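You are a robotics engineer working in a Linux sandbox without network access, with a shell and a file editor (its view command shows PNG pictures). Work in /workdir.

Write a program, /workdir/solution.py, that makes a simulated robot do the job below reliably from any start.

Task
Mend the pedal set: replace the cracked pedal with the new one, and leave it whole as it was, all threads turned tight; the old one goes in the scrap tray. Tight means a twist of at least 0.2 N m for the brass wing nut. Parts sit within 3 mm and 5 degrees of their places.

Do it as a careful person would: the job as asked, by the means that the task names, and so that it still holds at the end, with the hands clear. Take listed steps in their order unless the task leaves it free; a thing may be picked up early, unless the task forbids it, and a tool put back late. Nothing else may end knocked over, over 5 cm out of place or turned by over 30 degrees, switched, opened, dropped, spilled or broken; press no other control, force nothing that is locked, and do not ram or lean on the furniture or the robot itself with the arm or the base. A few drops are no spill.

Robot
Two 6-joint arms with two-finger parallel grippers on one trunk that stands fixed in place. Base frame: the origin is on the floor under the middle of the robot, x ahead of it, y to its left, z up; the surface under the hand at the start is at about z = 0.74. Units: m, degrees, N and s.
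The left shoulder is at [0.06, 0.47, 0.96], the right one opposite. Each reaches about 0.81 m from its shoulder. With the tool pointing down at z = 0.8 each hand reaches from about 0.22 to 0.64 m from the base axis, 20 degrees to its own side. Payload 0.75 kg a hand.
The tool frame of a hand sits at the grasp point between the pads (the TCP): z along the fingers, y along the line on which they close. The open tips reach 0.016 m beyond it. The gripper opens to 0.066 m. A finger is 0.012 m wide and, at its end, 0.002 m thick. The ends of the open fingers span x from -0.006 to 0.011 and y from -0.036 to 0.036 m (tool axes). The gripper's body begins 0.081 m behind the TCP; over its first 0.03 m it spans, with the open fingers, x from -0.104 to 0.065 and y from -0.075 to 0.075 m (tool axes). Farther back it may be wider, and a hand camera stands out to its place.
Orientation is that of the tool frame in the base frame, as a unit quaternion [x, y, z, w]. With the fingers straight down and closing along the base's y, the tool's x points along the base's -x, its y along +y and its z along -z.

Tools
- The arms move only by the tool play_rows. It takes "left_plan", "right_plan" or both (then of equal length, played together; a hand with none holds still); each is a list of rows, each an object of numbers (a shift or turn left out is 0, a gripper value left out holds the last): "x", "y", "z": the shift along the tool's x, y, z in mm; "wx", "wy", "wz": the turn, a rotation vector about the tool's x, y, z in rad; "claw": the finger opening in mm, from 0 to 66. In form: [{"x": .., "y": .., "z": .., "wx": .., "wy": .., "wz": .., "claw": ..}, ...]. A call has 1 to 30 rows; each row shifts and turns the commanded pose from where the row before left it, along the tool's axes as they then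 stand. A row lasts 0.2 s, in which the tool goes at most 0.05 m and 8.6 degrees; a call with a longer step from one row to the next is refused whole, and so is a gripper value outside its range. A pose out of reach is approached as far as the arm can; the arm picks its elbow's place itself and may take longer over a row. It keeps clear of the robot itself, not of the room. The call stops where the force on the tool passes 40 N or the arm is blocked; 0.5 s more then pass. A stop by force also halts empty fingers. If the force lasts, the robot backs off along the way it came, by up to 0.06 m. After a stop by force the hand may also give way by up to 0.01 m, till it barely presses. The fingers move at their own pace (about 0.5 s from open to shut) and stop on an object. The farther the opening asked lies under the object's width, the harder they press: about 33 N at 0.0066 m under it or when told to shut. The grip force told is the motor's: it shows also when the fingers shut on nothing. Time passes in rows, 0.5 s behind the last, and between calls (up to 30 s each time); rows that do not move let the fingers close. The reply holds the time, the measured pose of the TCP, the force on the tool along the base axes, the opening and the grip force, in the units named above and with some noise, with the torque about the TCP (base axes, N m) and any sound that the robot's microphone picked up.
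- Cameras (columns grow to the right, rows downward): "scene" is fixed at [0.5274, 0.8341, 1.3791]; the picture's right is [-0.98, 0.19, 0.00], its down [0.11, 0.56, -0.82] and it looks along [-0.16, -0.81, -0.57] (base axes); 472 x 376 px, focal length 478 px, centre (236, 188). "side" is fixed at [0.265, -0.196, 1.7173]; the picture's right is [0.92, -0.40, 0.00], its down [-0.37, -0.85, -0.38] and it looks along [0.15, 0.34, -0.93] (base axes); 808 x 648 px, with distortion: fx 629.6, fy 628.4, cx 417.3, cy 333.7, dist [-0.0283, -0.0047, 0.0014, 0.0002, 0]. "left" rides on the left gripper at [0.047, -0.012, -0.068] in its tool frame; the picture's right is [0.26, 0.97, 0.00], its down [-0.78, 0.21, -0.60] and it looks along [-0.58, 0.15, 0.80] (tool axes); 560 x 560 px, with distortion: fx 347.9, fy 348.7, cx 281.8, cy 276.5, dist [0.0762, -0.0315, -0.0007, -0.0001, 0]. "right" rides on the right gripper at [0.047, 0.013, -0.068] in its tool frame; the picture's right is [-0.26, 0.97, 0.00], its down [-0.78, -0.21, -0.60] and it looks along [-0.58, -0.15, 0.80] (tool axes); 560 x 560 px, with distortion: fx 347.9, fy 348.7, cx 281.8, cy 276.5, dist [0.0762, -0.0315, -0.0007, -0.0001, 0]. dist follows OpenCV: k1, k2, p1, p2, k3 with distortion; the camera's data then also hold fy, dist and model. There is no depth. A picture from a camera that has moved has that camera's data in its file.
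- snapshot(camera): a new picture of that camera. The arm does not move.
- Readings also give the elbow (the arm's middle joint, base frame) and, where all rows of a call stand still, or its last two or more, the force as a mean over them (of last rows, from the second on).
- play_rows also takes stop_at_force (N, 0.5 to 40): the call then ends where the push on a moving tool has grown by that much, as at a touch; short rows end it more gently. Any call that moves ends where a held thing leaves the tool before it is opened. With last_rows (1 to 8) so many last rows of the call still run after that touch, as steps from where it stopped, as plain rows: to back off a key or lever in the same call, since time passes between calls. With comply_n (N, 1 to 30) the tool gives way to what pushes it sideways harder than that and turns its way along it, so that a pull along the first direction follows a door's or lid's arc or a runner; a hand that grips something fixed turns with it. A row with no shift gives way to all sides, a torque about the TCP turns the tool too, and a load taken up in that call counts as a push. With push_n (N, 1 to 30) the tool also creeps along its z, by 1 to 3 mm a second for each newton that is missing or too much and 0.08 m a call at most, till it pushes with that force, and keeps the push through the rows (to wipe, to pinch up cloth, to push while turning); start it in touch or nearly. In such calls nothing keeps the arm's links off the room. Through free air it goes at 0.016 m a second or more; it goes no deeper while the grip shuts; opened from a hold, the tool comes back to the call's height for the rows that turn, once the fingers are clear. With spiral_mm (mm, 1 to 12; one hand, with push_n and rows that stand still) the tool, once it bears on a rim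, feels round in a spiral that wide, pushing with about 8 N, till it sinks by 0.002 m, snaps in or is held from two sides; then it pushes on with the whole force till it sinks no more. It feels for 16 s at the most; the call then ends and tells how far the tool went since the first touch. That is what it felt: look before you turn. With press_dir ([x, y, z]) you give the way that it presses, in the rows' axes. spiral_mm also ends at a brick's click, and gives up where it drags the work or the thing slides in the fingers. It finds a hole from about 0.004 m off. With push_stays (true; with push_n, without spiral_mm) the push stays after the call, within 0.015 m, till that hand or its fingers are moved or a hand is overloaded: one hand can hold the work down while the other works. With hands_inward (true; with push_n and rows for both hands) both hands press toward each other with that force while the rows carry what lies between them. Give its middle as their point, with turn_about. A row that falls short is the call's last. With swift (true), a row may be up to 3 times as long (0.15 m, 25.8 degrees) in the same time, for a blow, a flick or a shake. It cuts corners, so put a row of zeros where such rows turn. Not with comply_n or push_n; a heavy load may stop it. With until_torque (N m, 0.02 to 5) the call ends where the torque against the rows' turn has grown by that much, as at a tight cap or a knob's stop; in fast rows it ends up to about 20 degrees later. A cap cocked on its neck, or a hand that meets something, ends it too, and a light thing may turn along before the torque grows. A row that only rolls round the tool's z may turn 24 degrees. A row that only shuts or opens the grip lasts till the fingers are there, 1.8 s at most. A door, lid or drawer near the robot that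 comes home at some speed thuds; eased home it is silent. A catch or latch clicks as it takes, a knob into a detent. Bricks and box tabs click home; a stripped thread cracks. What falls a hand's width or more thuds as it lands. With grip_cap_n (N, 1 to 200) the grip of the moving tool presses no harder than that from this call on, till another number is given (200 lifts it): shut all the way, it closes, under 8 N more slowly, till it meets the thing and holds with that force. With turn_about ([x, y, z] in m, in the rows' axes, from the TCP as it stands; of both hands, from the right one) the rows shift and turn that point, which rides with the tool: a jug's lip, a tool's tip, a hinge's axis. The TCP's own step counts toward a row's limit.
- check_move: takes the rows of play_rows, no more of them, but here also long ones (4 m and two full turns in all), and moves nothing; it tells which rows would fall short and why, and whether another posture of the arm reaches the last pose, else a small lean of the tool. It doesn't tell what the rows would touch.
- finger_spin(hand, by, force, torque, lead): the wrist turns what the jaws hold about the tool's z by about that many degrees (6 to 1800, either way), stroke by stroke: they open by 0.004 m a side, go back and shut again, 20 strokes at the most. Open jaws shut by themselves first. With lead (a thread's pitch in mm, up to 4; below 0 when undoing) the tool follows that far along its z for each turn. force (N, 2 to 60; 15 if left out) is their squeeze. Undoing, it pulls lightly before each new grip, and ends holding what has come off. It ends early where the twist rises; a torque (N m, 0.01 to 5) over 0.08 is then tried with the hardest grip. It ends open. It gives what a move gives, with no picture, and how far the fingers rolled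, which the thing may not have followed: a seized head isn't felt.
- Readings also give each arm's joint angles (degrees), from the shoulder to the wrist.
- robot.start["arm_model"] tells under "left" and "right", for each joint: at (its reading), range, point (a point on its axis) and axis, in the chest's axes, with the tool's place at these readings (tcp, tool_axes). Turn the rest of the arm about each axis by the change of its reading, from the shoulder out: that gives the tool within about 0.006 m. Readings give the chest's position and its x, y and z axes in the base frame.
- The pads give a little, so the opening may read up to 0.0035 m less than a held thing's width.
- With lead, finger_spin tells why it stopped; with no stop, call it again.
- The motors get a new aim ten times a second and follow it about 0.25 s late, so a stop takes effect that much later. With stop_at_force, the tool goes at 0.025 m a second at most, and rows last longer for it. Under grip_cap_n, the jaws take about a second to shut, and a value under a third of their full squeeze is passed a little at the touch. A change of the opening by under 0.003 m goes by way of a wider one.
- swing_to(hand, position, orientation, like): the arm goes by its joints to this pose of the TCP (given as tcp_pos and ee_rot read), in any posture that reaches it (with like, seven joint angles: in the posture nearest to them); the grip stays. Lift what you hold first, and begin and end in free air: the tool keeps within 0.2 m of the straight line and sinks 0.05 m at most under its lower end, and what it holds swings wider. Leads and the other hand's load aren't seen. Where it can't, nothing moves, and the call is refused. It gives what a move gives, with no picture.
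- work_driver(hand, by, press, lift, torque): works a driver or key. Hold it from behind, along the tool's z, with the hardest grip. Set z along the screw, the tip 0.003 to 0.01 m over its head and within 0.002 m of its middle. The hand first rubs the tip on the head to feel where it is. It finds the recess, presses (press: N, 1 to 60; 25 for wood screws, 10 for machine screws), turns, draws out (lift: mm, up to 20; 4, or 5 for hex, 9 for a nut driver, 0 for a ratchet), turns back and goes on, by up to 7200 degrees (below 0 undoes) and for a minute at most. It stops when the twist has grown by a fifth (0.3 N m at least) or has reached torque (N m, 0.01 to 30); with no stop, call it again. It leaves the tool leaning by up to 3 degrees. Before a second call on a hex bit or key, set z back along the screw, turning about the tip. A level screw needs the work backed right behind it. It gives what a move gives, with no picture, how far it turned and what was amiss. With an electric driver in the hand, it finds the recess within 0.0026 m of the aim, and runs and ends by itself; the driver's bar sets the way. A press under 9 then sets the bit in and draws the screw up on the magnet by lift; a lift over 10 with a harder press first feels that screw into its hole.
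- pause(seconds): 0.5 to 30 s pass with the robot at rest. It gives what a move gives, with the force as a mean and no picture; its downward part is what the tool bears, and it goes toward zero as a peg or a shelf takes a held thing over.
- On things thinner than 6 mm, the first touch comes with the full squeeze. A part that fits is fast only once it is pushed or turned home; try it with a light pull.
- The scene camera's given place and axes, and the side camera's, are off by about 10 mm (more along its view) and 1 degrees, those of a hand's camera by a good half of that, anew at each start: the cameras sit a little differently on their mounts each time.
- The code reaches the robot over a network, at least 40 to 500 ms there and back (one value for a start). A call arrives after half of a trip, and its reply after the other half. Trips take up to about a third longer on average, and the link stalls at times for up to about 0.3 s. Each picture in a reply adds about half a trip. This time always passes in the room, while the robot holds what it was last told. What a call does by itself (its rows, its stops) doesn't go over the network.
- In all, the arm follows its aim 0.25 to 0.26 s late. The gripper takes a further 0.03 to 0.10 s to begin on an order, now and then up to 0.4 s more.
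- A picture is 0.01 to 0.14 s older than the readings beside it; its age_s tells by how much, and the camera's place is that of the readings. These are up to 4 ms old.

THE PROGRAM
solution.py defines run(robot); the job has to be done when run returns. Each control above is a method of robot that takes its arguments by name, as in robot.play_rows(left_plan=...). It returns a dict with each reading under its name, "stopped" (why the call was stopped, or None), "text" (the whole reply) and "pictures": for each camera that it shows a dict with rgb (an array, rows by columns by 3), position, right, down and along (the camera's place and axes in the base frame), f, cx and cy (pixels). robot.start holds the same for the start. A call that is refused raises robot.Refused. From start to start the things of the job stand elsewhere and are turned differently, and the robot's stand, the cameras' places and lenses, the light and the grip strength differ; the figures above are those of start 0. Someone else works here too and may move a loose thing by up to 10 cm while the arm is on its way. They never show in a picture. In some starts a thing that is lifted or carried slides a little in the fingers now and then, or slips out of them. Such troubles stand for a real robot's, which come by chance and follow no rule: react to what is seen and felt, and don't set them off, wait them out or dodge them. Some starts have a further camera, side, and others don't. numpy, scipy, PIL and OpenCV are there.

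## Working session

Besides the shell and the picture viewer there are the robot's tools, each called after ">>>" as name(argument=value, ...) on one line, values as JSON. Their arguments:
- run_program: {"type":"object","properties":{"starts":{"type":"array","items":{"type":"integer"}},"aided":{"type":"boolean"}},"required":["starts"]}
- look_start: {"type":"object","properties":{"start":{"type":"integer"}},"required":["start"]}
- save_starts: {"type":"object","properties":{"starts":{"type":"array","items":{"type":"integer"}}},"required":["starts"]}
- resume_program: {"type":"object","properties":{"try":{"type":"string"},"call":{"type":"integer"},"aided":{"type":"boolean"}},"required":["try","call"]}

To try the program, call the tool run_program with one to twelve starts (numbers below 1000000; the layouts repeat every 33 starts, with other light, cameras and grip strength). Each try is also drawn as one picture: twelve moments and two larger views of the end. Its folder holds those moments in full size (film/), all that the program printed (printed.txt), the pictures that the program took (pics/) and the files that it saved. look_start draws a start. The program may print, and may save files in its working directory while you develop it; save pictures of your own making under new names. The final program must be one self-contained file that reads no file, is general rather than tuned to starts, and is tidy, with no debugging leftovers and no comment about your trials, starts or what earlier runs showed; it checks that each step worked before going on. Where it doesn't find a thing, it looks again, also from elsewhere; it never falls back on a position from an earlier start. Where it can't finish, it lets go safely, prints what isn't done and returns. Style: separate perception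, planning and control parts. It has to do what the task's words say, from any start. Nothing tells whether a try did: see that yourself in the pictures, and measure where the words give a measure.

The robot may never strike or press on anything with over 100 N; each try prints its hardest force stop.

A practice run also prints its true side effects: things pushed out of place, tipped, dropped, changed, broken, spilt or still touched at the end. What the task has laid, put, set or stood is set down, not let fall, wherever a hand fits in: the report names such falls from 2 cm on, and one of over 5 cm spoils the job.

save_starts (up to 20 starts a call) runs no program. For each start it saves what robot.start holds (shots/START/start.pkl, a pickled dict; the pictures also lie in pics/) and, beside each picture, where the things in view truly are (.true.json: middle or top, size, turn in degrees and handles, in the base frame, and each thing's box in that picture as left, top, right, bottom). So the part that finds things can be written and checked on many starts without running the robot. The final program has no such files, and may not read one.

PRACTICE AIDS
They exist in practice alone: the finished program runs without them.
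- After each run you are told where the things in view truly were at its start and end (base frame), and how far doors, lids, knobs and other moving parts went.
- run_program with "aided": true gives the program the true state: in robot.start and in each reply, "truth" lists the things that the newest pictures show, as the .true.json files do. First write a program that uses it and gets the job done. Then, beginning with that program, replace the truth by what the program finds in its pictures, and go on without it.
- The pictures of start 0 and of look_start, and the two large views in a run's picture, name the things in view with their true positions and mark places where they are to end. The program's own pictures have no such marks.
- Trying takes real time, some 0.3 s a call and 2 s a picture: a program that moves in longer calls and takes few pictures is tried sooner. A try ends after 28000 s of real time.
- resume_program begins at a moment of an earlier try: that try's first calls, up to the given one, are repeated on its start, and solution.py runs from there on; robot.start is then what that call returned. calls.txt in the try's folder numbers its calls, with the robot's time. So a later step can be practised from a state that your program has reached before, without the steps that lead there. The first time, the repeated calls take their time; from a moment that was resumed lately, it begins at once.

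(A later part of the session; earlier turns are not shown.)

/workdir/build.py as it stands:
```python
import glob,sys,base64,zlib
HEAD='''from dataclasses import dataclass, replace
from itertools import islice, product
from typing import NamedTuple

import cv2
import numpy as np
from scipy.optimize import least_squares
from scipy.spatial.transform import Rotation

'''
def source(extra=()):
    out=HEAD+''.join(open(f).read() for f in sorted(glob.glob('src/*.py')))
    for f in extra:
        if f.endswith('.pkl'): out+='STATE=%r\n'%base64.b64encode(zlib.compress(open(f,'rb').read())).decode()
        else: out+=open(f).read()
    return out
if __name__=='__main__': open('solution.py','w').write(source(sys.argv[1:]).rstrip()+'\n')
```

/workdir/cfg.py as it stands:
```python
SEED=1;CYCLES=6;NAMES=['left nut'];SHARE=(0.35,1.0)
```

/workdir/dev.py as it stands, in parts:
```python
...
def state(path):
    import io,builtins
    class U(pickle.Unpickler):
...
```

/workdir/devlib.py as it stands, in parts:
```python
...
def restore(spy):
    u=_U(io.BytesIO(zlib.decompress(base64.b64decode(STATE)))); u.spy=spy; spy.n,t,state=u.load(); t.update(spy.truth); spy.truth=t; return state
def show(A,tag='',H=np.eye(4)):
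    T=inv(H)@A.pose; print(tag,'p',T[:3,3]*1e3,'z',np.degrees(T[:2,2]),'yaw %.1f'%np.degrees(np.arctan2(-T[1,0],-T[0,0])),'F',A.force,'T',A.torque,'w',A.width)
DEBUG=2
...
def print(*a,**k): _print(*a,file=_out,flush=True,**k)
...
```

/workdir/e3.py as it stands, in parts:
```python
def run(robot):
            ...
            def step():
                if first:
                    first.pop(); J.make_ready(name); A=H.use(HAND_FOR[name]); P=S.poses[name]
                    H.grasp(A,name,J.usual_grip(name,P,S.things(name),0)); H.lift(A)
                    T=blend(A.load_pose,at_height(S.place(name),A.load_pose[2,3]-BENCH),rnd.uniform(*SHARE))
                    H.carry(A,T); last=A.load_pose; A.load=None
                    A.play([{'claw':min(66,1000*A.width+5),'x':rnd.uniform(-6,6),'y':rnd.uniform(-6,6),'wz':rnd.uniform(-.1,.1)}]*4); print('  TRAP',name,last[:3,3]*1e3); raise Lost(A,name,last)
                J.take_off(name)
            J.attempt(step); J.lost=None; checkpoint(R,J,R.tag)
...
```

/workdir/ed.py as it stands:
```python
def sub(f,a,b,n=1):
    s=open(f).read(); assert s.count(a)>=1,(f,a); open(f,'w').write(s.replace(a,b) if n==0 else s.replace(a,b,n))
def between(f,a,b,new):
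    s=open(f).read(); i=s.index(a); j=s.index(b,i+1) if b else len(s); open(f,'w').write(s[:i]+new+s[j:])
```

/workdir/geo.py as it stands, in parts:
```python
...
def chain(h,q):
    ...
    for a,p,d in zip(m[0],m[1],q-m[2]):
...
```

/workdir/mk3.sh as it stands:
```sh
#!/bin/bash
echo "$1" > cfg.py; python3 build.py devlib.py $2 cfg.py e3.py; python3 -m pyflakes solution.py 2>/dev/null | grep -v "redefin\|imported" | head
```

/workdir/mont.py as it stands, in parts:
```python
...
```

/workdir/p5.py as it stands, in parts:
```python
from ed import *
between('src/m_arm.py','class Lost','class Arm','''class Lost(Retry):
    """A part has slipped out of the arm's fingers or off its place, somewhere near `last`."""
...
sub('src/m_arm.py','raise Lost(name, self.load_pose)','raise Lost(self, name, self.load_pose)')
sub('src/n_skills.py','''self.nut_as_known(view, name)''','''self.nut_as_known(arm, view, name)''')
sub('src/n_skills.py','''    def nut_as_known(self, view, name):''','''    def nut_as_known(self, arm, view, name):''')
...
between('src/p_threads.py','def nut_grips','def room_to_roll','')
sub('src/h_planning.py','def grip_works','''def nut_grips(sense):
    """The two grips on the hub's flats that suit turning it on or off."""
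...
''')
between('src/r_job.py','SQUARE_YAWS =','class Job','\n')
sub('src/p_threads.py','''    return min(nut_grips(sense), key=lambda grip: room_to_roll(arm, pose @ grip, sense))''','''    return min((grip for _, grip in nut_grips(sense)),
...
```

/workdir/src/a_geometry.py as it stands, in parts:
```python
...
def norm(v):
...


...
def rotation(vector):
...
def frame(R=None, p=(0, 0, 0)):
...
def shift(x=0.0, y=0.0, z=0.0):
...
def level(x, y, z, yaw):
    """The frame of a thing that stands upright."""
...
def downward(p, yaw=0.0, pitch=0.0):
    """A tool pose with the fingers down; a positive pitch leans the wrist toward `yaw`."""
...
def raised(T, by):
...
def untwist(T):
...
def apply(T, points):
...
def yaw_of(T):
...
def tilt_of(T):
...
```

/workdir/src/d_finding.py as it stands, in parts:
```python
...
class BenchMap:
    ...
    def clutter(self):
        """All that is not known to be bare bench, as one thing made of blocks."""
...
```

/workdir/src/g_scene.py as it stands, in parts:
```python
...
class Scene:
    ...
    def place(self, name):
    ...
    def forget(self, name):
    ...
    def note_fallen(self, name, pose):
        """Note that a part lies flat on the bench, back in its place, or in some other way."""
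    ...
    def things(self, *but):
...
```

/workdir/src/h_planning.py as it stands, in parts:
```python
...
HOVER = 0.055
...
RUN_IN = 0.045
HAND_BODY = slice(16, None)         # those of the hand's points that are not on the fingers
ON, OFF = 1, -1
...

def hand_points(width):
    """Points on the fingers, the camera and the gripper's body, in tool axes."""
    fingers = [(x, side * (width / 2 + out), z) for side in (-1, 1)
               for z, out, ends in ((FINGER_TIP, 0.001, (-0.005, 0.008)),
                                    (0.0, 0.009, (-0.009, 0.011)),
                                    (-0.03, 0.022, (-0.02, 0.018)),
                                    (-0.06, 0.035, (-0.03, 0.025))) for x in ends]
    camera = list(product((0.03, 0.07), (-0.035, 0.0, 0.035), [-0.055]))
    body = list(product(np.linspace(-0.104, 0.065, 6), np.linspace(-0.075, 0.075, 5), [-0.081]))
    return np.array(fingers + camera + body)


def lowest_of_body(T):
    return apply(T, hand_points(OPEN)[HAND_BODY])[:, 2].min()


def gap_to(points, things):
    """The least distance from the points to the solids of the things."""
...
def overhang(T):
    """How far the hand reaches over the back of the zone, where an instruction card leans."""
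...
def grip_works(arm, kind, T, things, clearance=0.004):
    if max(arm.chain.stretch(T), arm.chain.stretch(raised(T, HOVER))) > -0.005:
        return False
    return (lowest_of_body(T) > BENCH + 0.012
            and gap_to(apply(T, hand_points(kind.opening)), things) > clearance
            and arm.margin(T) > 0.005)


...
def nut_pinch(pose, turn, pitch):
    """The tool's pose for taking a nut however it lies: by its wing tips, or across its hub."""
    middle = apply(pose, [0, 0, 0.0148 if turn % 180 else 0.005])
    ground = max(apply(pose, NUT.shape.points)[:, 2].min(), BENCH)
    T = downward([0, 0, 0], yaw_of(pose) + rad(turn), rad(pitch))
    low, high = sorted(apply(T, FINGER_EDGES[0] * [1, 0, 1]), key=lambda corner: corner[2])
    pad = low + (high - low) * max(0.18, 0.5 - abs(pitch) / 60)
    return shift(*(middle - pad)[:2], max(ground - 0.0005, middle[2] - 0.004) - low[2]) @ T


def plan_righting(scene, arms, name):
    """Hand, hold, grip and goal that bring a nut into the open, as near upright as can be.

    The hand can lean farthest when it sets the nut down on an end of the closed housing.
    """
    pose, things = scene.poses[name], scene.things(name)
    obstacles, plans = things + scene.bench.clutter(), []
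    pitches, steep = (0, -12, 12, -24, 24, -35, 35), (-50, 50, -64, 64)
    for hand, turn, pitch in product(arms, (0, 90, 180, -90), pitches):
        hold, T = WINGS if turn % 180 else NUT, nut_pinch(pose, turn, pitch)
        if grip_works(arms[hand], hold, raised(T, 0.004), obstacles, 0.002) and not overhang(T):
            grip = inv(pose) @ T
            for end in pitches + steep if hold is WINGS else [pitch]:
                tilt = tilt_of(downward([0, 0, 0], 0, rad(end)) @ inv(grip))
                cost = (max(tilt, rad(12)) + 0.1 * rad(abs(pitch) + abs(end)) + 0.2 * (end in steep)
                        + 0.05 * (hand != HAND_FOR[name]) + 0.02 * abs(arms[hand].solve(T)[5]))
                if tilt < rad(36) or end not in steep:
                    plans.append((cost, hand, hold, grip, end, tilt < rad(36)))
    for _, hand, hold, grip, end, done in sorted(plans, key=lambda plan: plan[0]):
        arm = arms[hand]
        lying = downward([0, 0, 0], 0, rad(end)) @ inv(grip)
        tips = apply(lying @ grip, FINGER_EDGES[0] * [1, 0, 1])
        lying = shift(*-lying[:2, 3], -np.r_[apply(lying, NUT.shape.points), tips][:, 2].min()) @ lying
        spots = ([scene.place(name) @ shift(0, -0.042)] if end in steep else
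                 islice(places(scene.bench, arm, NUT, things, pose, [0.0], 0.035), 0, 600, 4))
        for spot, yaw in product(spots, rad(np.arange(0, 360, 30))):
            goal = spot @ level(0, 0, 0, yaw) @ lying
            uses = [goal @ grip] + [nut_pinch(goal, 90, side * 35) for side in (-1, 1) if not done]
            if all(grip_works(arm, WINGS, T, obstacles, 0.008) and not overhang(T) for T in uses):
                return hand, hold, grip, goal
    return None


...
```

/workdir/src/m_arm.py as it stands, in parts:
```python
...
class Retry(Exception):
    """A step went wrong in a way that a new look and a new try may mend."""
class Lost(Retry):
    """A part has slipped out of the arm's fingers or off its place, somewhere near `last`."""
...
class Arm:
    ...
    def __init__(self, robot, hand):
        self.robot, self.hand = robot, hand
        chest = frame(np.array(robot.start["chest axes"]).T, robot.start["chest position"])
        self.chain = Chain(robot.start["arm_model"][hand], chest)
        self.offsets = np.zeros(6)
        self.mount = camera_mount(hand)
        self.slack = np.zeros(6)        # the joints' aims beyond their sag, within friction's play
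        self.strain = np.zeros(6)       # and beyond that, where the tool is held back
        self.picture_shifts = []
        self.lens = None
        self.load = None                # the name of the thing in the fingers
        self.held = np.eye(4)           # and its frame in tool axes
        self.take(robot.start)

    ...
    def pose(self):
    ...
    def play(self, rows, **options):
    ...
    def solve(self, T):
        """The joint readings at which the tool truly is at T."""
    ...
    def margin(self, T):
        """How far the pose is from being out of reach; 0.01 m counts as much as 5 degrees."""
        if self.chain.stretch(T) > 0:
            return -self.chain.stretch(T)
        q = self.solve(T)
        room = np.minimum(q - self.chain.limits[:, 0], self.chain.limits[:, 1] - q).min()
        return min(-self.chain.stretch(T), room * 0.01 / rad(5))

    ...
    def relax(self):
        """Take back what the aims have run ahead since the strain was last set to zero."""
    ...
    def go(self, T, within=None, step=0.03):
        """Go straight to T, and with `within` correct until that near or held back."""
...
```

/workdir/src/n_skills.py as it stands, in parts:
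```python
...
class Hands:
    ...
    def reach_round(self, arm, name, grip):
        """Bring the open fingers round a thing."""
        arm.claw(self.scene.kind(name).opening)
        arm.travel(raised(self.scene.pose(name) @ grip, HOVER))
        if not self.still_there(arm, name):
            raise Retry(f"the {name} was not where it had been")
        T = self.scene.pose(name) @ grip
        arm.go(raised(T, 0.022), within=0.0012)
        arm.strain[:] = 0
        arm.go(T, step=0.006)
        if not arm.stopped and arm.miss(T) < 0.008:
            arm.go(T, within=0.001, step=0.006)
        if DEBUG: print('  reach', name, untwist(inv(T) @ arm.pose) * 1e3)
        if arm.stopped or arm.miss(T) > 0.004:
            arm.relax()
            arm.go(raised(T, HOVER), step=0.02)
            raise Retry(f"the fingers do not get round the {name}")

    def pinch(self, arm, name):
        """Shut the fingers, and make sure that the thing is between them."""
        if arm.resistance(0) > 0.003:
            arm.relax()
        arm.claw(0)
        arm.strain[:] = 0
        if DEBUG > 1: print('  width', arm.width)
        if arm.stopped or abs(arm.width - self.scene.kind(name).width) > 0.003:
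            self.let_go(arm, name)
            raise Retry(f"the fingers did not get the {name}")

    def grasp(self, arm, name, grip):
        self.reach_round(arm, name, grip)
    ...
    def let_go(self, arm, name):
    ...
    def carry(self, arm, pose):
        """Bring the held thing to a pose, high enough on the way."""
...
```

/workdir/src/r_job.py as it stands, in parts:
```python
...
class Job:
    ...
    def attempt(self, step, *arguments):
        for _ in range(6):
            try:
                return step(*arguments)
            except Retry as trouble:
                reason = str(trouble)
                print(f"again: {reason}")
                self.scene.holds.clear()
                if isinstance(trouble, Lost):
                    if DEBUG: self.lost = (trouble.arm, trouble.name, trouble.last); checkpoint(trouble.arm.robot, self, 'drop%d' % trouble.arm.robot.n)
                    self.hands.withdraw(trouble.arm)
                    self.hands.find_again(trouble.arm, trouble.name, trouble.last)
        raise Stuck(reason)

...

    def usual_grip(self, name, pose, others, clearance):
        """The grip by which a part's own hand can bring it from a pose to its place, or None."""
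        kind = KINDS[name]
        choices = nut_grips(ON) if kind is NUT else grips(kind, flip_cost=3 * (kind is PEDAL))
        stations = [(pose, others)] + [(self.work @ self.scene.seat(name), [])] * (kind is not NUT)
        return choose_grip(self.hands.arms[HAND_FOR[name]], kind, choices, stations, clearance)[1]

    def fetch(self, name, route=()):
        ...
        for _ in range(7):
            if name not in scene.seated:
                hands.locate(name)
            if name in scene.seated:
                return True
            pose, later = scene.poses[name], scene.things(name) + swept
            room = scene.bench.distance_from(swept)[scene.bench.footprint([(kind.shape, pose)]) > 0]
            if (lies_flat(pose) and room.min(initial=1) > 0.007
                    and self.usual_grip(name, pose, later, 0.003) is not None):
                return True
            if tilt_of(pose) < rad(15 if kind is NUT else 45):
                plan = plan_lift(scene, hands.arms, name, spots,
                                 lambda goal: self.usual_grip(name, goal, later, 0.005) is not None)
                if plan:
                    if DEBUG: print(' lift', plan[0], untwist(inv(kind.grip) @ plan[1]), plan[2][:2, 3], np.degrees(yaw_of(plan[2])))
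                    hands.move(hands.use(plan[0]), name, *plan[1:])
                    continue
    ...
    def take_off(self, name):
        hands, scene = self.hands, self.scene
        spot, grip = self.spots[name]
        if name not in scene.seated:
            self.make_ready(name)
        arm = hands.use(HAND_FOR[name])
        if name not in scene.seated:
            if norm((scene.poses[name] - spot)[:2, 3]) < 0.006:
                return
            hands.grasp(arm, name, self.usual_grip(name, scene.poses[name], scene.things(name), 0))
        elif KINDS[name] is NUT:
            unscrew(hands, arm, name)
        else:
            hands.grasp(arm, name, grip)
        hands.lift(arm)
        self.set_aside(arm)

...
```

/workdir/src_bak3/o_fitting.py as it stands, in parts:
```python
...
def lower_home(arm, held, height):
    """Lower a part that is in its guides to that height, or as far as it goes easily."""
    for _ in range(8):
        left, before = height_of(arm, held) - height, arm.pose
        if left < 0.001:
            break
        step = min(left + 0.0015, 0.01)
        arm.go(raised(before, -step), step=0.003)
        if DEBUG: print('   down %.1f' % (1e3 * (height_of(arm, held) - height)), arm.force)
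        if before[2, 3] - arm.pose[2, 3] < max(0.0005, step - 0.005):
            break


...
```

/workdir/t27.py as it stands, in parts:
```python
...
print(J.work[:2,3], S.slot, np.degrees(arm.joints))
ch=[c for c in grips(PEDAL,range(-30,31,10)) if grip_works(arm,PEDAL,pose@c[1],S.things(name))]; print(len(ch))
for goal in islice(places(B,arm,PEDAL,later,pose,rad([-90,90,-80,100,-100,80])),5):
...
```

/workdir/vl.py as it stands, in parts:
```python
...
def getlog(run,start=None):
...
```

View /workdir/v/m.png

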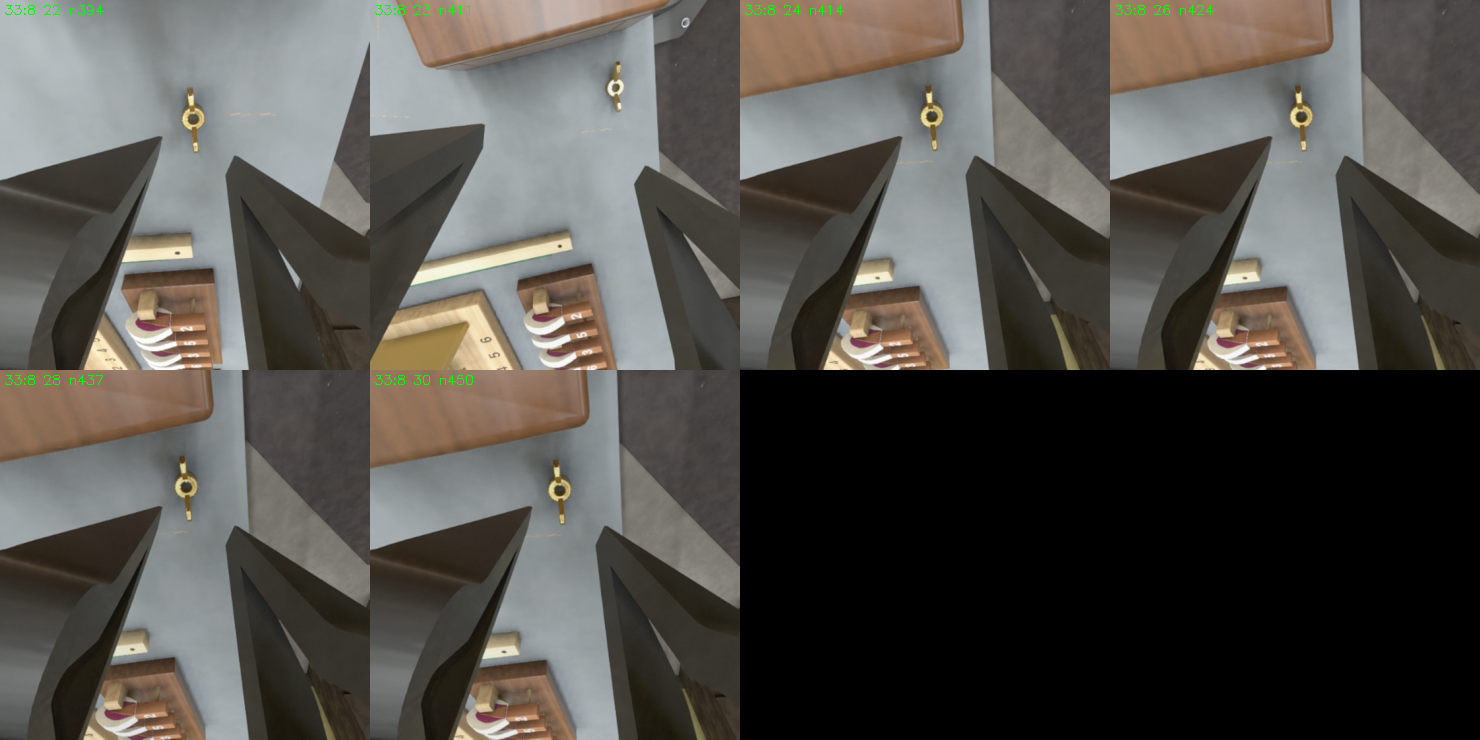

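```bash
cd /workdir && python3 - <<'E'
from ed import *
between('src/h_planning.py','def hand_points','def lowest_of_body','''@cache
def hand_points(width):
    """Points on the camera, the gripper's body and the fingers, in tool axes."""
    camera = [(x, y, z) for x, z in ((0.03, -0.055), (0.068, -0.05)) for y in (-0.035, 0.0, 0.035)]
    body = list(product(np.linspace(-0.104, 0.065, 6), np.linspace(-0.075, 0.075, 5), [-0.081]))
    zs = np.linspace(FINGER_TIP, -0.068, 9)
    out, *ends = (np.interp(-zs, (-FINGER_TIP, 0, 0.03, 0.06), values) for values in (
        (0.001, 0.009, 0.022, 0.035), (-0.005, -0.009, -0.02, -0.03), (0.008, 0.011, 0.018, 0.025)))
    return np.vstack([camera, body, *(np.c_[x, side * (width / 2 + out), zs]
                                      for side in (-1, 1) for x in ends)])


''')
sub('src/h_planning.py','HAND_BODY = slice(16, None) ','HAND_BODY = slice(36)       ')
sub('build.py','from itertools','from functools import cache\nfrom itertools')
sub('src/h_planning.py','''    return (lowest_of_body(T) > BENCH + 0.012
''','''    return (lowest_of_body(T) > BENCH + 0.012
            and all(norm(untwist(inv(T) @ other) * [1, 1, 1, .05, .05, .05]) > 0.012
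                    for other in arm.blocked)
''')
sub('src/m_arm.py','''        self.lens = None
''','''        self.blocked = []               # poses that the tool has failed to get to
        self.lens = None
''')
sub('src/n_skills.py','''            arm.relax()
            arm.go(raised(T, HOVER), step=0.02)
''','''            arm.blocked += [T] * (name not in self.scene.seated)
            arm.relax()
            arm.go(raised(T, HOVER), step=0.02)
''')
sub('src/r_job.py','def usual_grip(self, name, pose, others, clearance):','def usual_grip(self, name, pose, others, clearance=0.003):')
sub('src/r_job.py','self.usual_grip(name, pose, later, 0.003)','self.usual_grip(name, pose, later)')
sub('src/r_job.py','scene.things(name), 0))','scene.things(name)))',0)
sub('devlib.py',"spy.truth=t; return state","spy.truth=t\n    for A in state.hands.arms.values(): A.__dict__.setdefault('blocked',[])\n    return state")
sub('e3.py',"S.things(name),0)","S.things(name))")
E
grep -n "hand_points(" src/*.py | cut -c1-170; cat dev.py | head -16
```

```text
src/h_planning.py:17:def hand_points(width):
src/h_planning.py:29:    return apply(T, hand_points(OPEN)[HAND_BODY])[:, 2].min()
src/h_planning.py:45:    points = apply(T, hand_points(OPEN))
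src/h_planning.py:55:                and apply(T, hand_points(OPEN))[:, 2].min() > CLEAR_HEIGHT):
src/h_planning.py:101:    lowest = apply(kind.grip, hand_points(kind.opening))[:, 2].min()
src/h_planning.py:105:        sunk = lowest - apply(grip, hand_points(kind.opening))[:, 2].min()
src/h_planning.py:121:            and gap_to(apply(T, hand_points(kind.opening)), things) > clearance
src/h_planning.py:177:            more = [apply(spot @ grip, hand_points(kind.opening)) for grip in found]
src/r_job.py:141:        fingers = [] if grip is None else [apply(pedal @ grip, hand_points(PEDAL.opening))]
import build,pickle,glob,json
DEBUG=0
exec(compile(build.source(),'src','exec'))
from mont import load,montage,save
from vl import getlog,gam
np.set_printoptions(precision=3,suppress=True,linewidth=200)
def chain_of(st,h): return Chain(st['arm_model'][h],frame(np.array(st['chest axes']).T,st['chest position']))
def draw(V,S,T,im=None,z=1,col=(0,255,0),org=(0,0),nrm=0):
    if im is None: im=cv2.resize(gam(V.rgb),None,fx=z,fy=z,interpolation=cv2.INTER_CUBIC)
    P,uv,n,t=S.outline(V,T); f=lambda a:tuple(np.round(((a-org+.5)*z-.5)*8).astype(int).tolist())
    for a,b in zip(uv,n):
        cv2.circle(im,f(a),8,col,-1,cv2.LINE_AA,3)
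        if nrm: cv2.line(im,f(a),f(a+nrm*b),(255,0,0),1,cv2.LINE_AA,3)
    return im
def truthT(truth,name='housing cover'):
    t=[t for t in truth if t['name']==name][0]; return level(*t['centre'][:2],.74,rad(t['yaw']))
```

```bash
cd /workdir && python3 - <<'E'
from ed import *
sub('e3.py',"H.carry(A,T); last","H.carry(A,T)\n                    if KINDS[name] is NUT: A.go(raised(A.pose,.04)); A.play([{'wx':.13*rnd.choice([-1,1])*(c%2),'wy':.13*rnd.choice([-1,1])*(1-c%2)}]*int(rnd.integers(4,8)))\n                    last")
sub('e3.py',"raise Lost(A,name,last)","A.go(downward(A.pose[:3,3],yaw_of(A.pose)+np.pi)); raise Lost(A,name,last)")
E
./mk3.sh "SEED=2;CYCLES=6;NAMES=['left nut'];SHARE=(0.3,0.7)" runs/032_start8/state_4.pkl
```

```text
(no output)
```

>>> resume_program(try="032_start8", call=299)

```text
start 8: the program ran to its end; ended at 1195 s after 269 calls; force stops 1, the hardest at 40 N; side effects: pedal nut on the floor; picture: runs/034_start8/film.png
truly, at the start (base frame, m): pedal housing middle [0.539, 0.15, 0.783], turned -84.0 degrees; left pedal middle [0.503, 0.213, 0.779], turned -84.0 degrees; middle pedal middle [0.51, 0.147, 0.779], turned -84.0 degrees; new pedal middle [0.542, -0.055, 0.75], turned -103.0 degrees; housing cover middle [0.539, 0.15, 0.815], turned -84.0 degrees; brass wing nut middle [0.548, 0.244, 0.822], turned -84.0 degrees; brass wing nut middle [0.567, 0.06, 0.822], turned -84.0 degrees; cracked pedal middle [0.516, 0.081, 0.779], turned -84.0 degrees; brass scrap top [0.55, -0.214, 0.744], turned 81.0 degrees; hammer rest rail middle [0.532, 0.392, 0.748], turned -1.0 degrees; felt hammer head middle [0.439, 0.465, 0.779], turned -90.0 degrees; felt hammer head middle [0.439, 0.497, 0.779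], turned -90.0 degrees; felt hammer head middle [0.439, 0.529, 0.779], turned -90.0 degrees; scrap tray middle [0.55, -0.214, 0.754], turned 81.0 degrees; head rack middle [0.435, 0.545, 0.761], turned -90.0 degrees
truly, at the end (base frame, m): pedal housing middle [0.383, 0.083, 0.783], turned -91.0 degrees; left pedal middle [0.354, 0.15, 0.779], turned -91.0 degrees; middle pedal middle [0.353, 0.084, 0.779], turned -91.0 degrees; new pedal middle [0.491, -0.308, 0.75], turned -100.0 degrees; housing cover middle [0.383, 0.083, 0.815], turned -91.0 degrees; brass wing nut middle [0.399, -0.009, 0.822], turned -91.0 degrees; cracked pedal middle [0.352, 0.017, 0.779], turned -91.0 degrees; brass scrap top [0.55, -0.214, 0.744], turned 81.0 degrees; hammer shank middle [0.461, 0.75, 0.802], turned -90.0 degrees; shank stand middle [0.437, 0.79, 0.755], turned -90.0 degrees; white mailer left front ear middle [0.368, -0.564, 0.741], turned to -0.0 degrees (shut 90.0, open 0.0); white mailer left inner wall middle [0.455, -0.493, 0.741], turned to 0.0 degrees (shut 90.0, open 0.0); white mailer left wall top middle [0.455, -0.525, 0.741], turned to 0.0 degrees (shut 90.0, open 0.0); white mailer left outer wall middle [0.455, -0.557, 0.741], turned to -0.0 degrees (shut 90.0, open 0.0); felt hammer head middle [0.439, 0.625, 0.779], turned -90.0 degrees; white mailer front wall middle [0.367, -0.68, 0.741], turned to 0.0 degrees (shut 90.0, open 0.0)
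truly, parts that move: white mailer left front ear turns from 90 (shut) to 0 (open) degrees: -0 at the start, -0 to -0 on the way, -0 at the end; white mailer left inner wall turns from 90 (shut) to 0 (open) degrees: 0 at the start, 0 to 0 on the way, 0 at the end; white mailer left wall top turns from 90 (shut) to 0 (open) degrees: 0 at the start, 0 to 0 on the way, 0 at the end; white mailer left outer wall turns from 90 (shut) to 0 (open) degrees: -0 at the start, -0 to -0 on the way, -0 at the end; white mailer front wall turns from 90 (shut) to 0 (open) degrees: 0 at the start, 0 to 0 on the way, 0 at the end; white mailer left back ear turns from 90 (shut) to 0 (open) degrees: 0 at the start, 0 to 0 on the way, 0 at the end; white mailer back wall turns from 90 (shut) to 0 (open) degrees: -0 at the start, -0 to -0 on the way, -0 at the end
FAILED c0leftnut 566 Stuck('the left nut is not to be found')
```

```bash
cd /workdir; cat runs/034_start8/trace.txt | cut -c1-170 | grep -v "held firm\|CHECK"
```

```text
== c0leftnut call 299 t 583 cpu 1
 seek left nut True (array([375.32, 404.25]), '89.8', '1.00')
  recheck left nut [ 0.05  0.35 -2.73]
  reach left nut [ 0.43  0.21 -0.55  1.11  2.98  0.55]
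  width 0.012
  [323] heard: thud
  TRAP left nut [397.61 296.12 890.5 ]
again: the left nut has slipped away
  fallen [384.25 284.39 750.33] -52 119 0.96 180 [1.   0.9  0.98] 3 next 0.66
  fallen [384.13 284.06 749.79] -52 119 0.95 297 [1.   0.9  0.98 0.97 0.92] 9 next 0.60
 righting left True [118.88  95.88 168.   145.  ] [463.   284.   747.47]
  track freely 0.85 n 53 [ 0.15 -0.26 -0.15 -6.87 -3.56 -6.57] [ 0.35  0.59  0.35 15.58  7.3  17.33]
  reach left nut [ 1.33 -0.44 -0.43 -3.28  1.94  6.92]
  width 0.0364
  lay left nut [-0.48  1.29  0.38  1.43 -0.28  2.1 ] [-14.8   6.5   6. ]
  fallen [463.31 283.1  745.83] -121 92 0.97 201 [0.94 1.   0.98] 7 next 0.63
  fallen [463.25 282.87 745.04] -121 91 0.94 349 [0.94 1.   0.98 0.9  0.9 ] 9 next 0.54
 righting left True [ 90.81  20.81 145.   145.  ] [463.   284.   742.31]
  track freely 0.83 n 70 [  0.03   1.88   1.51 -27.63  11.99  19.2 ] [ 0.33  0.41  0.4  10.3   8.5  11.2 ]
  reach left nut [-0.4  -0.32 -0.12  0.1   1.11  1.63]
  width 0.0088
again: the fingers did not get the left nut
 righting left True [ 89.5  19.5 145.  145. ] [463.   284.   742.17]
  track freely 0.23 n 18 [ 0.22 -0.23  1.03  2.22  1.7   0.37] [ 0.51  0.9   0.37 19.1  16.75 19.96]
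again: the left nut has slipped away
  fallen [466.85 276.25 744.15] -86 93 0.93 195 [0.93 0.96 0.91] 7 next 0.68
  fallen [466.73 276.6  744.85] -86 92 0.90 308 [0.92 0.93 0.94 0.81 0.9 ] 8 next 0.61
 righting left True [ 91.85  27.86 180.   116.  ] [359.66 175.19 815.03]
  track freely 0.82 n 69 [ -0.51   0.78  -0.11 -28.85 -22.94   2.34] [ 0.35  0.61  0.38 13.05  7.51 17.35]
  reach left nut [-0.46  0.58  0.06 -0.01 -1.81 -2.43]
  width 0.0091
again: the fingers did not get the left nut
 righting left True [ 89.89  25.89 180.   116.  ] [359.66 175.19 814.84]
  track freely 0.26 n 22 [-0.63 -0.29  0.11 -2.62 -5.41 -4.12] [ 0.4   0.9   0.49 17.83 15.21 19.04]
again: the left nut has slipped away
  fallen [461.86 272.07 749.56] -45 120 0.96 175 [0.95 0.98 0.94] 2 next 0.67
  fallen [461.98 272.06 750.24] -45 120 0.96 293 [0.95 0.98 0.94 0.97 0.95] 5 next 0.68
 righting left True [119.58  72.58 168.   145.  ] [479.  292.  746.2]
  track freely 0.88 n 56 [-0.34  1.33 -0.48  3.83  0.21  8.74] [ 0.34  0.53  0.46 12.16  8.88 11.25]
  reach left nut [ 0.15 -0.34  0.32  3.19 -1.21  1.56]
  width 0.0363
  lay left nut [-0.91 -1.06  0.64 -7.54  0.32 -2.33] [-14.6   6.1   8.6]
  fallen [470.95 293.19 750.28] -90 120 0.98 178 [0.97 0.97 1.  ] 7 next 0.77
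  fallen [470.52 293.23 750.01] -91 121 0.97 296 [0.98 0.97 0.98 0.93 1.  ] 7 next 0.62
 righting left True [120.85  35.86 145.   130.  ] [359.66 175.19 815.81]
  track freely 0.84 n 52 [ 0.52 -0.34  0.79  2.98 -2.02 -3.73] [ 0.34  0.56  0.39 15.79  7.8  14.36]
  reach left nut [ 0.23  0.32 -0.64  0.62  0.24 -1.62]
  width 0.0366
  [494] left hand out of reach, approached as far as the arm can: row 22 (row 22: joint 5 at its end (1 is at the shoulder); short by 0.005 m and 1.0 degrees)
  [495] left hand out of reach, approached as far as the arm can: row 1 (row 1: joint 5 at its end (1 is at the shoulder); short by 0.031 m and 8.0 degrees)
  [496] left hand out of reach, approached as far as the arm can: row 1 (row 1: joint 5 at its end (1 is at the shoulder); short by 0.028 m and 7.0 degrees)
  [497] left hand out of reach, approached as far as the arm can: row 1 (row 1: joint 5 at its end (1 is at the shoulder); short by 0.021 m and 8.0 degrees)
  [498] left hand out of reach, approached as far as the arm can: row 2 (row 2: joint 5 at its end (1 is at the shoulder); short by 0.004 m and 1.0 degrees)
  [499] left hand out of reach, approached as far as the arm can: row 1 (row 1: joint 5 at its end (1 is at the shoulder); short by 0.028 m and 8.0 degrees)
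  lay left nut [ -108.77   221.3    198.41 -1489.42   193.2  -1035.26] [ 1.1 -1.2 -6.1]
  [500] heard: thud, thud
  [501] left hand out of reach, approached as far as the arm can: row 1 (row 1: joint 5 at its end (1 is at the shoulder); short by 0.02 m and 3.0 degrees) heard: thud
  [502] left hand out of reach, approached as far as the arm can: row 8 (row 8: joint 5 at its end (1 is at the shoulder); short by 0.004 m and 5.0 degrees)
  [504] left hand out of reach, approached as far as the arm can: row 12 (row 12: joint 5 at its end (1 is at the shoulder); short by 0.006 m and 6.0 degrees)
  [505] left hand out of reach, approached as far as the arm can: row 1 (row 1: joint 5 at its end (1 is at the shoulder); short by 0.005 m and 4.0 degrees)
  [506] left hand out of reach, approached as far as the arm can: row 1 (row 1: joint 5 at its end (1 is at the shoulder); short by 0.016 m and 6.0 degrees)
  [509] left hand out of reach, approached as far as the arm can: row 1 (row 1: joint 5 at its end (1 is at the shoulder); short by 0.019 m and 7.0 degrees)
  [511] left hand out of reach, approached as far as the arm can: row 3 (row 3: joint 5 at its end (1 is at the shoulder); short by 0.015 m and 7.0 degrees)
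  fallen [359.66 175.19 815.81] 30 36 0.00 0 [0. 0. 0.] 1 next 0.00
  [513] left hand out of reach, approached as far as the arm can: row 1 (row 1: joint 5 at its end (1 is at the shoulder); short by 0.011 m and 4.0 degrees)
  [515] left hand out of reach, approached as far as the arm can: row 1 (row 1: joint 5 at its end (1 is at the shoulder); short by 0.015 m and 4.0 degrees)
 seek left nut True None
  [519] left hand out of reach, approached as far as the arm can: row 3 (row 3: joint 4 at its end (1 is at the shoulder); short by 0.008 m and 4.0 degrees)
 seek left nut False None
  [521] left hand out of reach, approached as far as the arm can: row 5 (row 5: joint 4 at its end (1 is at the shoulder); short by 0.018 m and 6.0 degrees)
  [523] left hand out of reach, approached as far as the arm can: row 1 (row 1: joint 4 at its end (1 is at the shoulder); short by 0.022 m and 8.0 degrees)
 seek left nut False None
 seek left nut False None
  [528] left hand out of reach, approached as far as the arm can: row 26 (row 26: joint 6 at its end (1 is at the shoulder); short by 0.006 m and 2.0 degrees)
  fallen [439.29  51.33 857.51] 87 175 0.81 21 [0.   0.81 0.  ] 3 next 0.00
  [535] left hand out of reach, approached as far as the arm can: row 4 (row 4: the arm is stretched; short by 0.013 m and 3.0 degrees)
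  [537] left hand out of reach, approached as far as the arm can: row 1 (row 1: the arm is stretched; short by 0.027 m and 7.0 degrees)
  [539] left hand out of reach, approached as far as the arm can: row 8 (row 8: the arm is stretched; short by 0.009 m and 3.0 degrees)
  [540] left hand out of reach, approached as far as the arm can: row 3 (row 3: the arm is stretched; short by 0.015 m and 6.0 degrees)
  fallen [434.66 305.09 815.81] 30 36 0.00 0 [0. 0. 0.] 1 next 0.00
  [542] left hand out of reach, approached as far as the arm can: row 2 (row 2: the arm is stretched; short by 0.024 m and 4.0 degrees)
  [544] left hand out of reach, approached as far as the arm can: row 10 (row 10: the arm is stretched; short by 0.005 m and 0.0 degrees)
  [546] left hand out of reach, approached as far as the arm can: row 4 (row 4: the arm is stretched; short by 0.024 m and 6.0 degrees)
  fallen [284.66 305.09 815.81] 30 36 0.00 0 [0. 0. 0.] 1 next 0.00
  [548] left hand out of reach, approached as far as the arm can: row 1 (row 1: the arm is stretched; short by 0.039 m and 3.0 degrees)
  [552] left hand out of reach, approached as far as the arm can: row 2 (row 2: joint 6 at its end (1 is at the shoulder); short by 0.007 m and 3.0 degrees)
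  [554] left hand out of reach, approached as far as the arm can: row 19 (row 19: joint 5 at its end (1 is at the shoulder); short by 0.015 m and 7.0 degrees)
  [555] left hand out of reach, approached as far as the arm can: row 6 (row 6: the arm is stretched; short by 0.011 m and 2.0 degrees)
  [557] left hand out of reach, approached as far as the arm can: row 3 (row 3: joint 6 at its end (1 is at the shoulder); short by 0.005 m and 1.0 degrees)
  fallen [291.23 156.53 792.24] -24 172 0.86 57 [0.   0.86 0.  ] 1 next 0.00
  [561] left hand out of reach, approached as far as the arm can: row 7 (row 7: joint 1 at its end (1 is at the shoulder); short by 0.01 m and 5.0 degrees)
  [562] left hand out of reach, approached as far as the arm can: row 1 (row 1: joint 1 at its end (1 is at the shoulder); short by 0.011 m and 4.0 degrees)
  [563] left hand out of reach, approached as far as the arm can: row 15 (row 15: joint 2 at its end (1 is at the shoulder); short by 0.046 m and 4.0 degrees)
  [564] left hand out of reach, approached as far as the arm can: row 6 (row 6: joint 2 at its end (1 is at the shoulder); short by 0.006 m and 3.0 degrees)
  [565] stopped in row 6 (left hand): the force on the tool passed its limit at 40 N (the readings are from after the stop); the commanded pose is now the measured one
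  fallen [434.66  45.28 815.81] 30 36 0.00 0 [0.] 1 next 0.00
lost=None; checkpoint(R,J,R.tag)
    ~~~~~~~~~^^^^^^
  File "solution.py", line 2332, in attempt
    return step(*arguments)
  File "solution.py", line 2653, in step
    J.take_off(name)
    ~~~~~~~~~~^^^^^^
  File "solution.py", line 2465, in take_off
    self.make_ready(name)
    ~~~~~~~~~~~~~~~^^^^^^
  File "solution.py", line 2516, in make_ready
    if not self.fetch(name):
           ~~~~~~~~~~^^^^^^
  File "solution.py", line 2414, in fetch
    hands.find_again(hands.arms[hand], name, goal)
    ~~~~~~~~~~~~~~~~^^^^^^^^^^^^^^^^^^^^^^^^^^^^^^
  File "solution.py", line 1854, in find_again
    raise Stuck(f"the {name} is not to be found")
<run_path>.Stuck: the left nut is not to be found
```

```bash
cd /workdir && python3 - <<'E'
from dev import *
J=state('runs/032_start8/state_4.pkl'); S=J.scene; A=J.hands.arms['left']; A.blocked=[]
print(np.degrees(A.chain.limits).T)
L=getlog('34:8')
for e in L:
    if 480<e['n']<505: print(e['n'],e['r']['left_joint angles'],e['tool'][:3,3],e['tool'][:3,2], e['r']['left_gripper_width'])
A.joints=[e for e in L if 480<e['n']<494][-1]['joints']
spot=S.place('left nut')@shift(0,-.042,0.015)
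for pitch in (50,64):
  for yaw in range(0,360,30):
    T=spot@downward([0,0,0],rad(yaw),rad(pitch))
    print(pitch,yaw,T[:3,2],'m %.3f %.3f'%(A.margin(T),A.margin(raised(T,.1))),np.degrees(A.solve(T)).round(),np.degrees(A.solve(raised(T,.1))).round(),'gap %.3f'%gap_to(apply(T,hand_points(.054)),S.things('left nut')))
E
```

```text
[[-175. -104.    2. -175. -105. -175.]
 [ 175.   70.  178.  175.  126.  175.]]
485 [32.3, 13.3, 0.0, 124.4, -57.2, 21.3, -100.1] [0.45  0.293 0.852] [ 0.571 -0.001 -0.821] 0.0366
489 [35.5, 9.5, 0.0, 136.7, 123.5, 22.1, -145.2] [0.357 0.179 0.866] [ 0.378 -0.656 -0.654] 0.0366
50 0 [ 0.022  0.766 -0.643] m 0.002 -0.020 [  56.   52.   66.  153. -104.  146.] [  56.   43.   63.  151. -115.  140.] gap 0.000
50 30 [-0.364  0.674 -0.643] m 0.016 -0.008 [ 49.  59.  51. -11. 118. -15.] [ 49.  52.  47. -13. 130. -18.] gap 0.000
50 60 [-0.652  0.402 -0.643] m 0.014 -0.011 [ 41.  60.  50.   8. 119.   8.] [ 41.  52.  46.  10. 131.  10.] gap 0.000
50 90 [-0.766  0.022 -0.643] m 0.033 0.017 [ 33.  53.  64.  25. 107.  27.] [ 33.  45.  60.  27. 118.  33.] gap 0.000
50 120 [-0.674 -0.364 -0.643] m 0.053 0.057 [27. 44. 84. 39. 88. 39.] [27. 33. 81. 40. 98. 47.] gap 0.001
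50 150 [-0.402 -0.652 -0.643] m 0.073 0.098 [ 23.  33. 105.  56.  66.  44.] [ 23.  21. 102.  52.  75.  57.] gap 0.001
50 180 [-0.022 -0.766 -0.643] m 0.092 0.115 [ 25.  24. 124.  83.  45.  41.] [ 25.   9. 121.  67.  50.  65.] gap 0.001
50 210 [ 0.364 -0.674 -0.643] m 0.079 0.090 [ 35.  18. 136. 136.  29.  21.] [ 35.  -0. 133.  90.  20.  70.] gap 0.001
50 240 [ 0.652 -0.402 -0.643] m -0.079 0.088 [ 52.  18. 137. 214.  28. -20.] [ 51.  -1. 134.  84. -15. 107.] gap 0.001
50 270 [ 0.766 -0.022 -0.643] m -0.193 0.110 [ 63.  23. 126. 271.  42. -44.] [ 63.   7. 123. 111. -46. 109.] gap 0.001
50 300 [ 0.674  0.364 -0.643] m 0.076 0.067 [ 66.  32. 108. 121. -63. 131.] [ 66.  19. 105. 126. -72. 117.] gap 0.000
50 330 [ 0.402  0.652 -0.643] m 0.041 0.021 [ 62.  42.  87. 139. -85. 136.] [ 62.  32.  84. 139. -95. 127.] gap 0.000
64 0 [ 0.026  0.898 -0.438] m -0.025 -0.042 [  58.   61.   56.  146. -118.  144.] [  58.   51.   55.  142. -126.  137.] gap 0.000
64 30 [-0.427  0.791 -0.438] m -0.023 -0.042 [ 49.  73.  32. -16. 138. -20.] [ 49.  64.  31. -20. 147. -25.] gap 0.000
64 60 [-0.765  0.471 -0.438] m -0.027 -0.047 [ 40.  74.  29.  13. 140.  12.] [ 40.  65.  28.  16. 149.  16.] gap 0.000
64 90 [-0.898  0.026 -0.438] m 0.010 -0.007 [ 32.  63.  52.  32. 121.  30.] [ 32.  53.  52.  36. 129.  37.] gap 0.000
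64 120 [-0.791 -0.427 -0.438] m 0.038 0.040 [24. 51. 78. 47. 98. 37.] [ 24.  40.  78.  48. 106.  45.] gap 0.003
64 150 [-0.471 -0.765 -0.438] m 0.061 0.087 [ 20.  40. 103.  65.  76.  35.] [ 20.  26. 103.  63.  82.  48.] gap 0.003
64 180 [-0.026 -0.898 -0.438] m 0.079 0.106 [ 21.  31. 125.  96.  59.  25.] [ 21.  13. 125.  85.  59.  45.] gap 0.003
64 210 [ 0.427 -0.791 -0.438] m 0.057 0.076 [ 32.  25. 141. 146.  52.   6.] [ 32.   3. 140. 131.  35.  28.] gap 0.003
64 240 [ 0.765 -0.471 -0.438] m -0.061 -0.089 [ 54.  25. 142. 206.  52.  -8.] [ 54.   3. 141. 219.  33. -27.] gap 0.003
64 270 [ 0.898 -0.026 -0.438] m -0.166 -0.191 [ 67.  30. 128. 258.  57. -27.] [ 67.  12. 128. 270.  55. -49.] gap 0.002
64 300 [ 0.791  0.427 -0.438] m -0.234 -0.240 [ 69.  38. 106. 292.  73. -39.] [ 69.  24. 106. 295.  79. -52.] gap 0.000
64 330 [ 0.471  0.765 -0.438] m 0.020 0.004 [ 65.  49.  82. 131. -95. 139.] [  65.   38.   81.  130. -103.  130.] gap 0.000
```

```bash
cd /workdir && python3 - <<'E'
from ed import *
sub('src/m_arm.py','''        """How far the pose is from being out of reach; 0.01 m counts as much as 5 degrees."""''','''        """How far the pose is from being out of reach, or from where the wrist flips over.

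        0.01 m counts as much as 5 degrees.
        """''')
sub('src/m_arm.py','''        room = np.minimum(q - self.chain.limits[:, 0], self.chain.limits[:, 1] - q).min()
''','''        low, high = self.chain.limits.T
        room = min(*(q - low), *(high - q), q[4] * np.cos(q[3]) - rad(8))
''')
sub('src/h_planning.py','''    return shift(*(middle - pad)[:2], max(ground - 0.0005, middle[2] - 0.004) - low[2]) @ T''','''    depth = max(ground - 0.0005, middle[2] - 0.004 - 0.02 * abs(pose[2, 0]))
    return shift(*(middle - pad)[:2], depth - low[2]) @ T''')
sub('src/h_planning.py','''    pose, things = scene.poses[name], scene.things(name)
    obstacles, plans = things + scene.bench.clutter(), []
    pitches, steep''','''    def works(arm, hold, T, clearance):
        return (grip_works(arm, hold, T, obstacles, clearance) and not overhang(T)
                and arm.margin(raised(T, 0.11)) > 0.005)

    pose, things = scene.poses[name], scene.things(name)
    obstacles, plans = things + scene.bench.clutter(), []
    pitches, steep''')
sub('src/h_planning.py',"if grip_works(arms[hand], hold, raised(T, 0.004), obstacles, 0.002) and not overhang(T):","if works(arms[hand], hold, raised(T, 0.004), 0.002):")
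sub('src/h_planning.py',"if all(grip_works(arm, WINGS, T, obstacles, 0.008) and not overhang(T) for T in uses):","if all(works(arm, WINGS, T, 0.008 - 0.003 * (end in steep)) for T in uses):")
sub('src/h_planning.py',"""        for spot, yaw in product(spots, rad(np.arange(0, 360, 30))):""","""        for spot, yaw in product(spots, rad(np.arange(0, 360, 10 if end in steep else 30))):""")
sub('src/n_skills.py','''            self.let_go(arm, name)
            raise Retry(f"the fingers did not get the {name}")''','''            self.let_go(arm, name)
            if name in self.scene.holds:
                raise Lost(arm, name, self.scene.poses[name])
            raise Retry(f"the fingers did not get the {name}")''')
sub('src/r_job.py','''        for _ in range(6):
            try:''','''        for _ in range(8):
            try:''')
E
cat > t39.py <<'E'
from dev import *
import time
J=state(sys.argv[1] if len(sys.argv)>1 else 'runs/032_start8/state_4.pkl'); S=J.scene; H=J.hands; S.__dict__.setdefault('holds',{})
for A in H.arms.values(): A.blocked=[]
name=sys.argv[2] if len(sys.argv)>2 else 'left nut'
rnd=np.random.default_rng(0)
for k in range(12):
    roll,spin=[(120,0),(92,14),(180,0)][k%3]
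    p=S.place(name)[:3,3]+[rnd.uniform(-.05,.12),rnd.uniform(.06,.2)*(1 if name[0]=='l' else -1),0]
    T=level(*p[:2],0,rnd.uniform(0,6.3))@frame(rotation([rad(roll),0,0]))@level(0,0,0,rad(spin)); T=raised(T,BENCH-apply(T,NUT.shape.points)[:,2].min())
    out='%s %d:'%((p[:2]*1e3).round(),roll)
    for r in range(5):
        S.forget(name); S.note_fallen(name,T); t=time.time()
        if tilt_of(T)<rad(15): out+=' UP'; break
        plan=plan_righting(S,H.arms,name)
        if not plan: out+=' NONE %.0fs'%(time.time()-t); break
        hand,hold,grip,goal=plan; A=H.arms[hand]
        out+=' [%s %s %.0f>%.0f p%.0f,%.0f z%.0f %.0fs]'%(hand[0],'W' if hold is WINGS else 'H',np.degrees(tilt_of(T)),np.degrees(tilt_of(goal)),180-np.degrees(tilt_of(T@grip)),180-np.degrees(tilt_of(goal@grip)),goal[2,3]*1e3,time.time()-t)
        tl=np.degrees(tilt_of(goal)); ground=BENCH+(COVER_TOP if goal[2,3]>.79 else 0)
        new=0 if tl<37 else 120 if tl<150 else 180
        sgn=np.sign((inv(level(0,0,0,yaw_of(goal)))@goal)[2,1]) or 1
        T=level(*goal[:2,3],0,yaw_of(goal))@frame(rotation([sgn*rad(new),0,0])); T=raised(T,ground-apply(T,NUT.shape.points)[:,2].min())
    print(out,flush=True)
E
sed -i '1a import sys' t39.py; timeout 500 python3 t39.py
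```

```text
[460. 272.] 120: NONE 108s
[354. 348.] 92: [l W 92>4 p24,64 z812 0s] UP
[455. 336.] 180: NONE 154s
[511. 348.] 120: [l W 120>21 p35,64 z814 0s] UP
[497. 239.] 92: [l W 92>28 p0,64 z815 0s] UP
[382. 355.] 180: NONE 66s
[403. 293.] 120: NONE 118s
[373. 328.] 92: [l W 92>16 p12,64 z814 0s] UP
```

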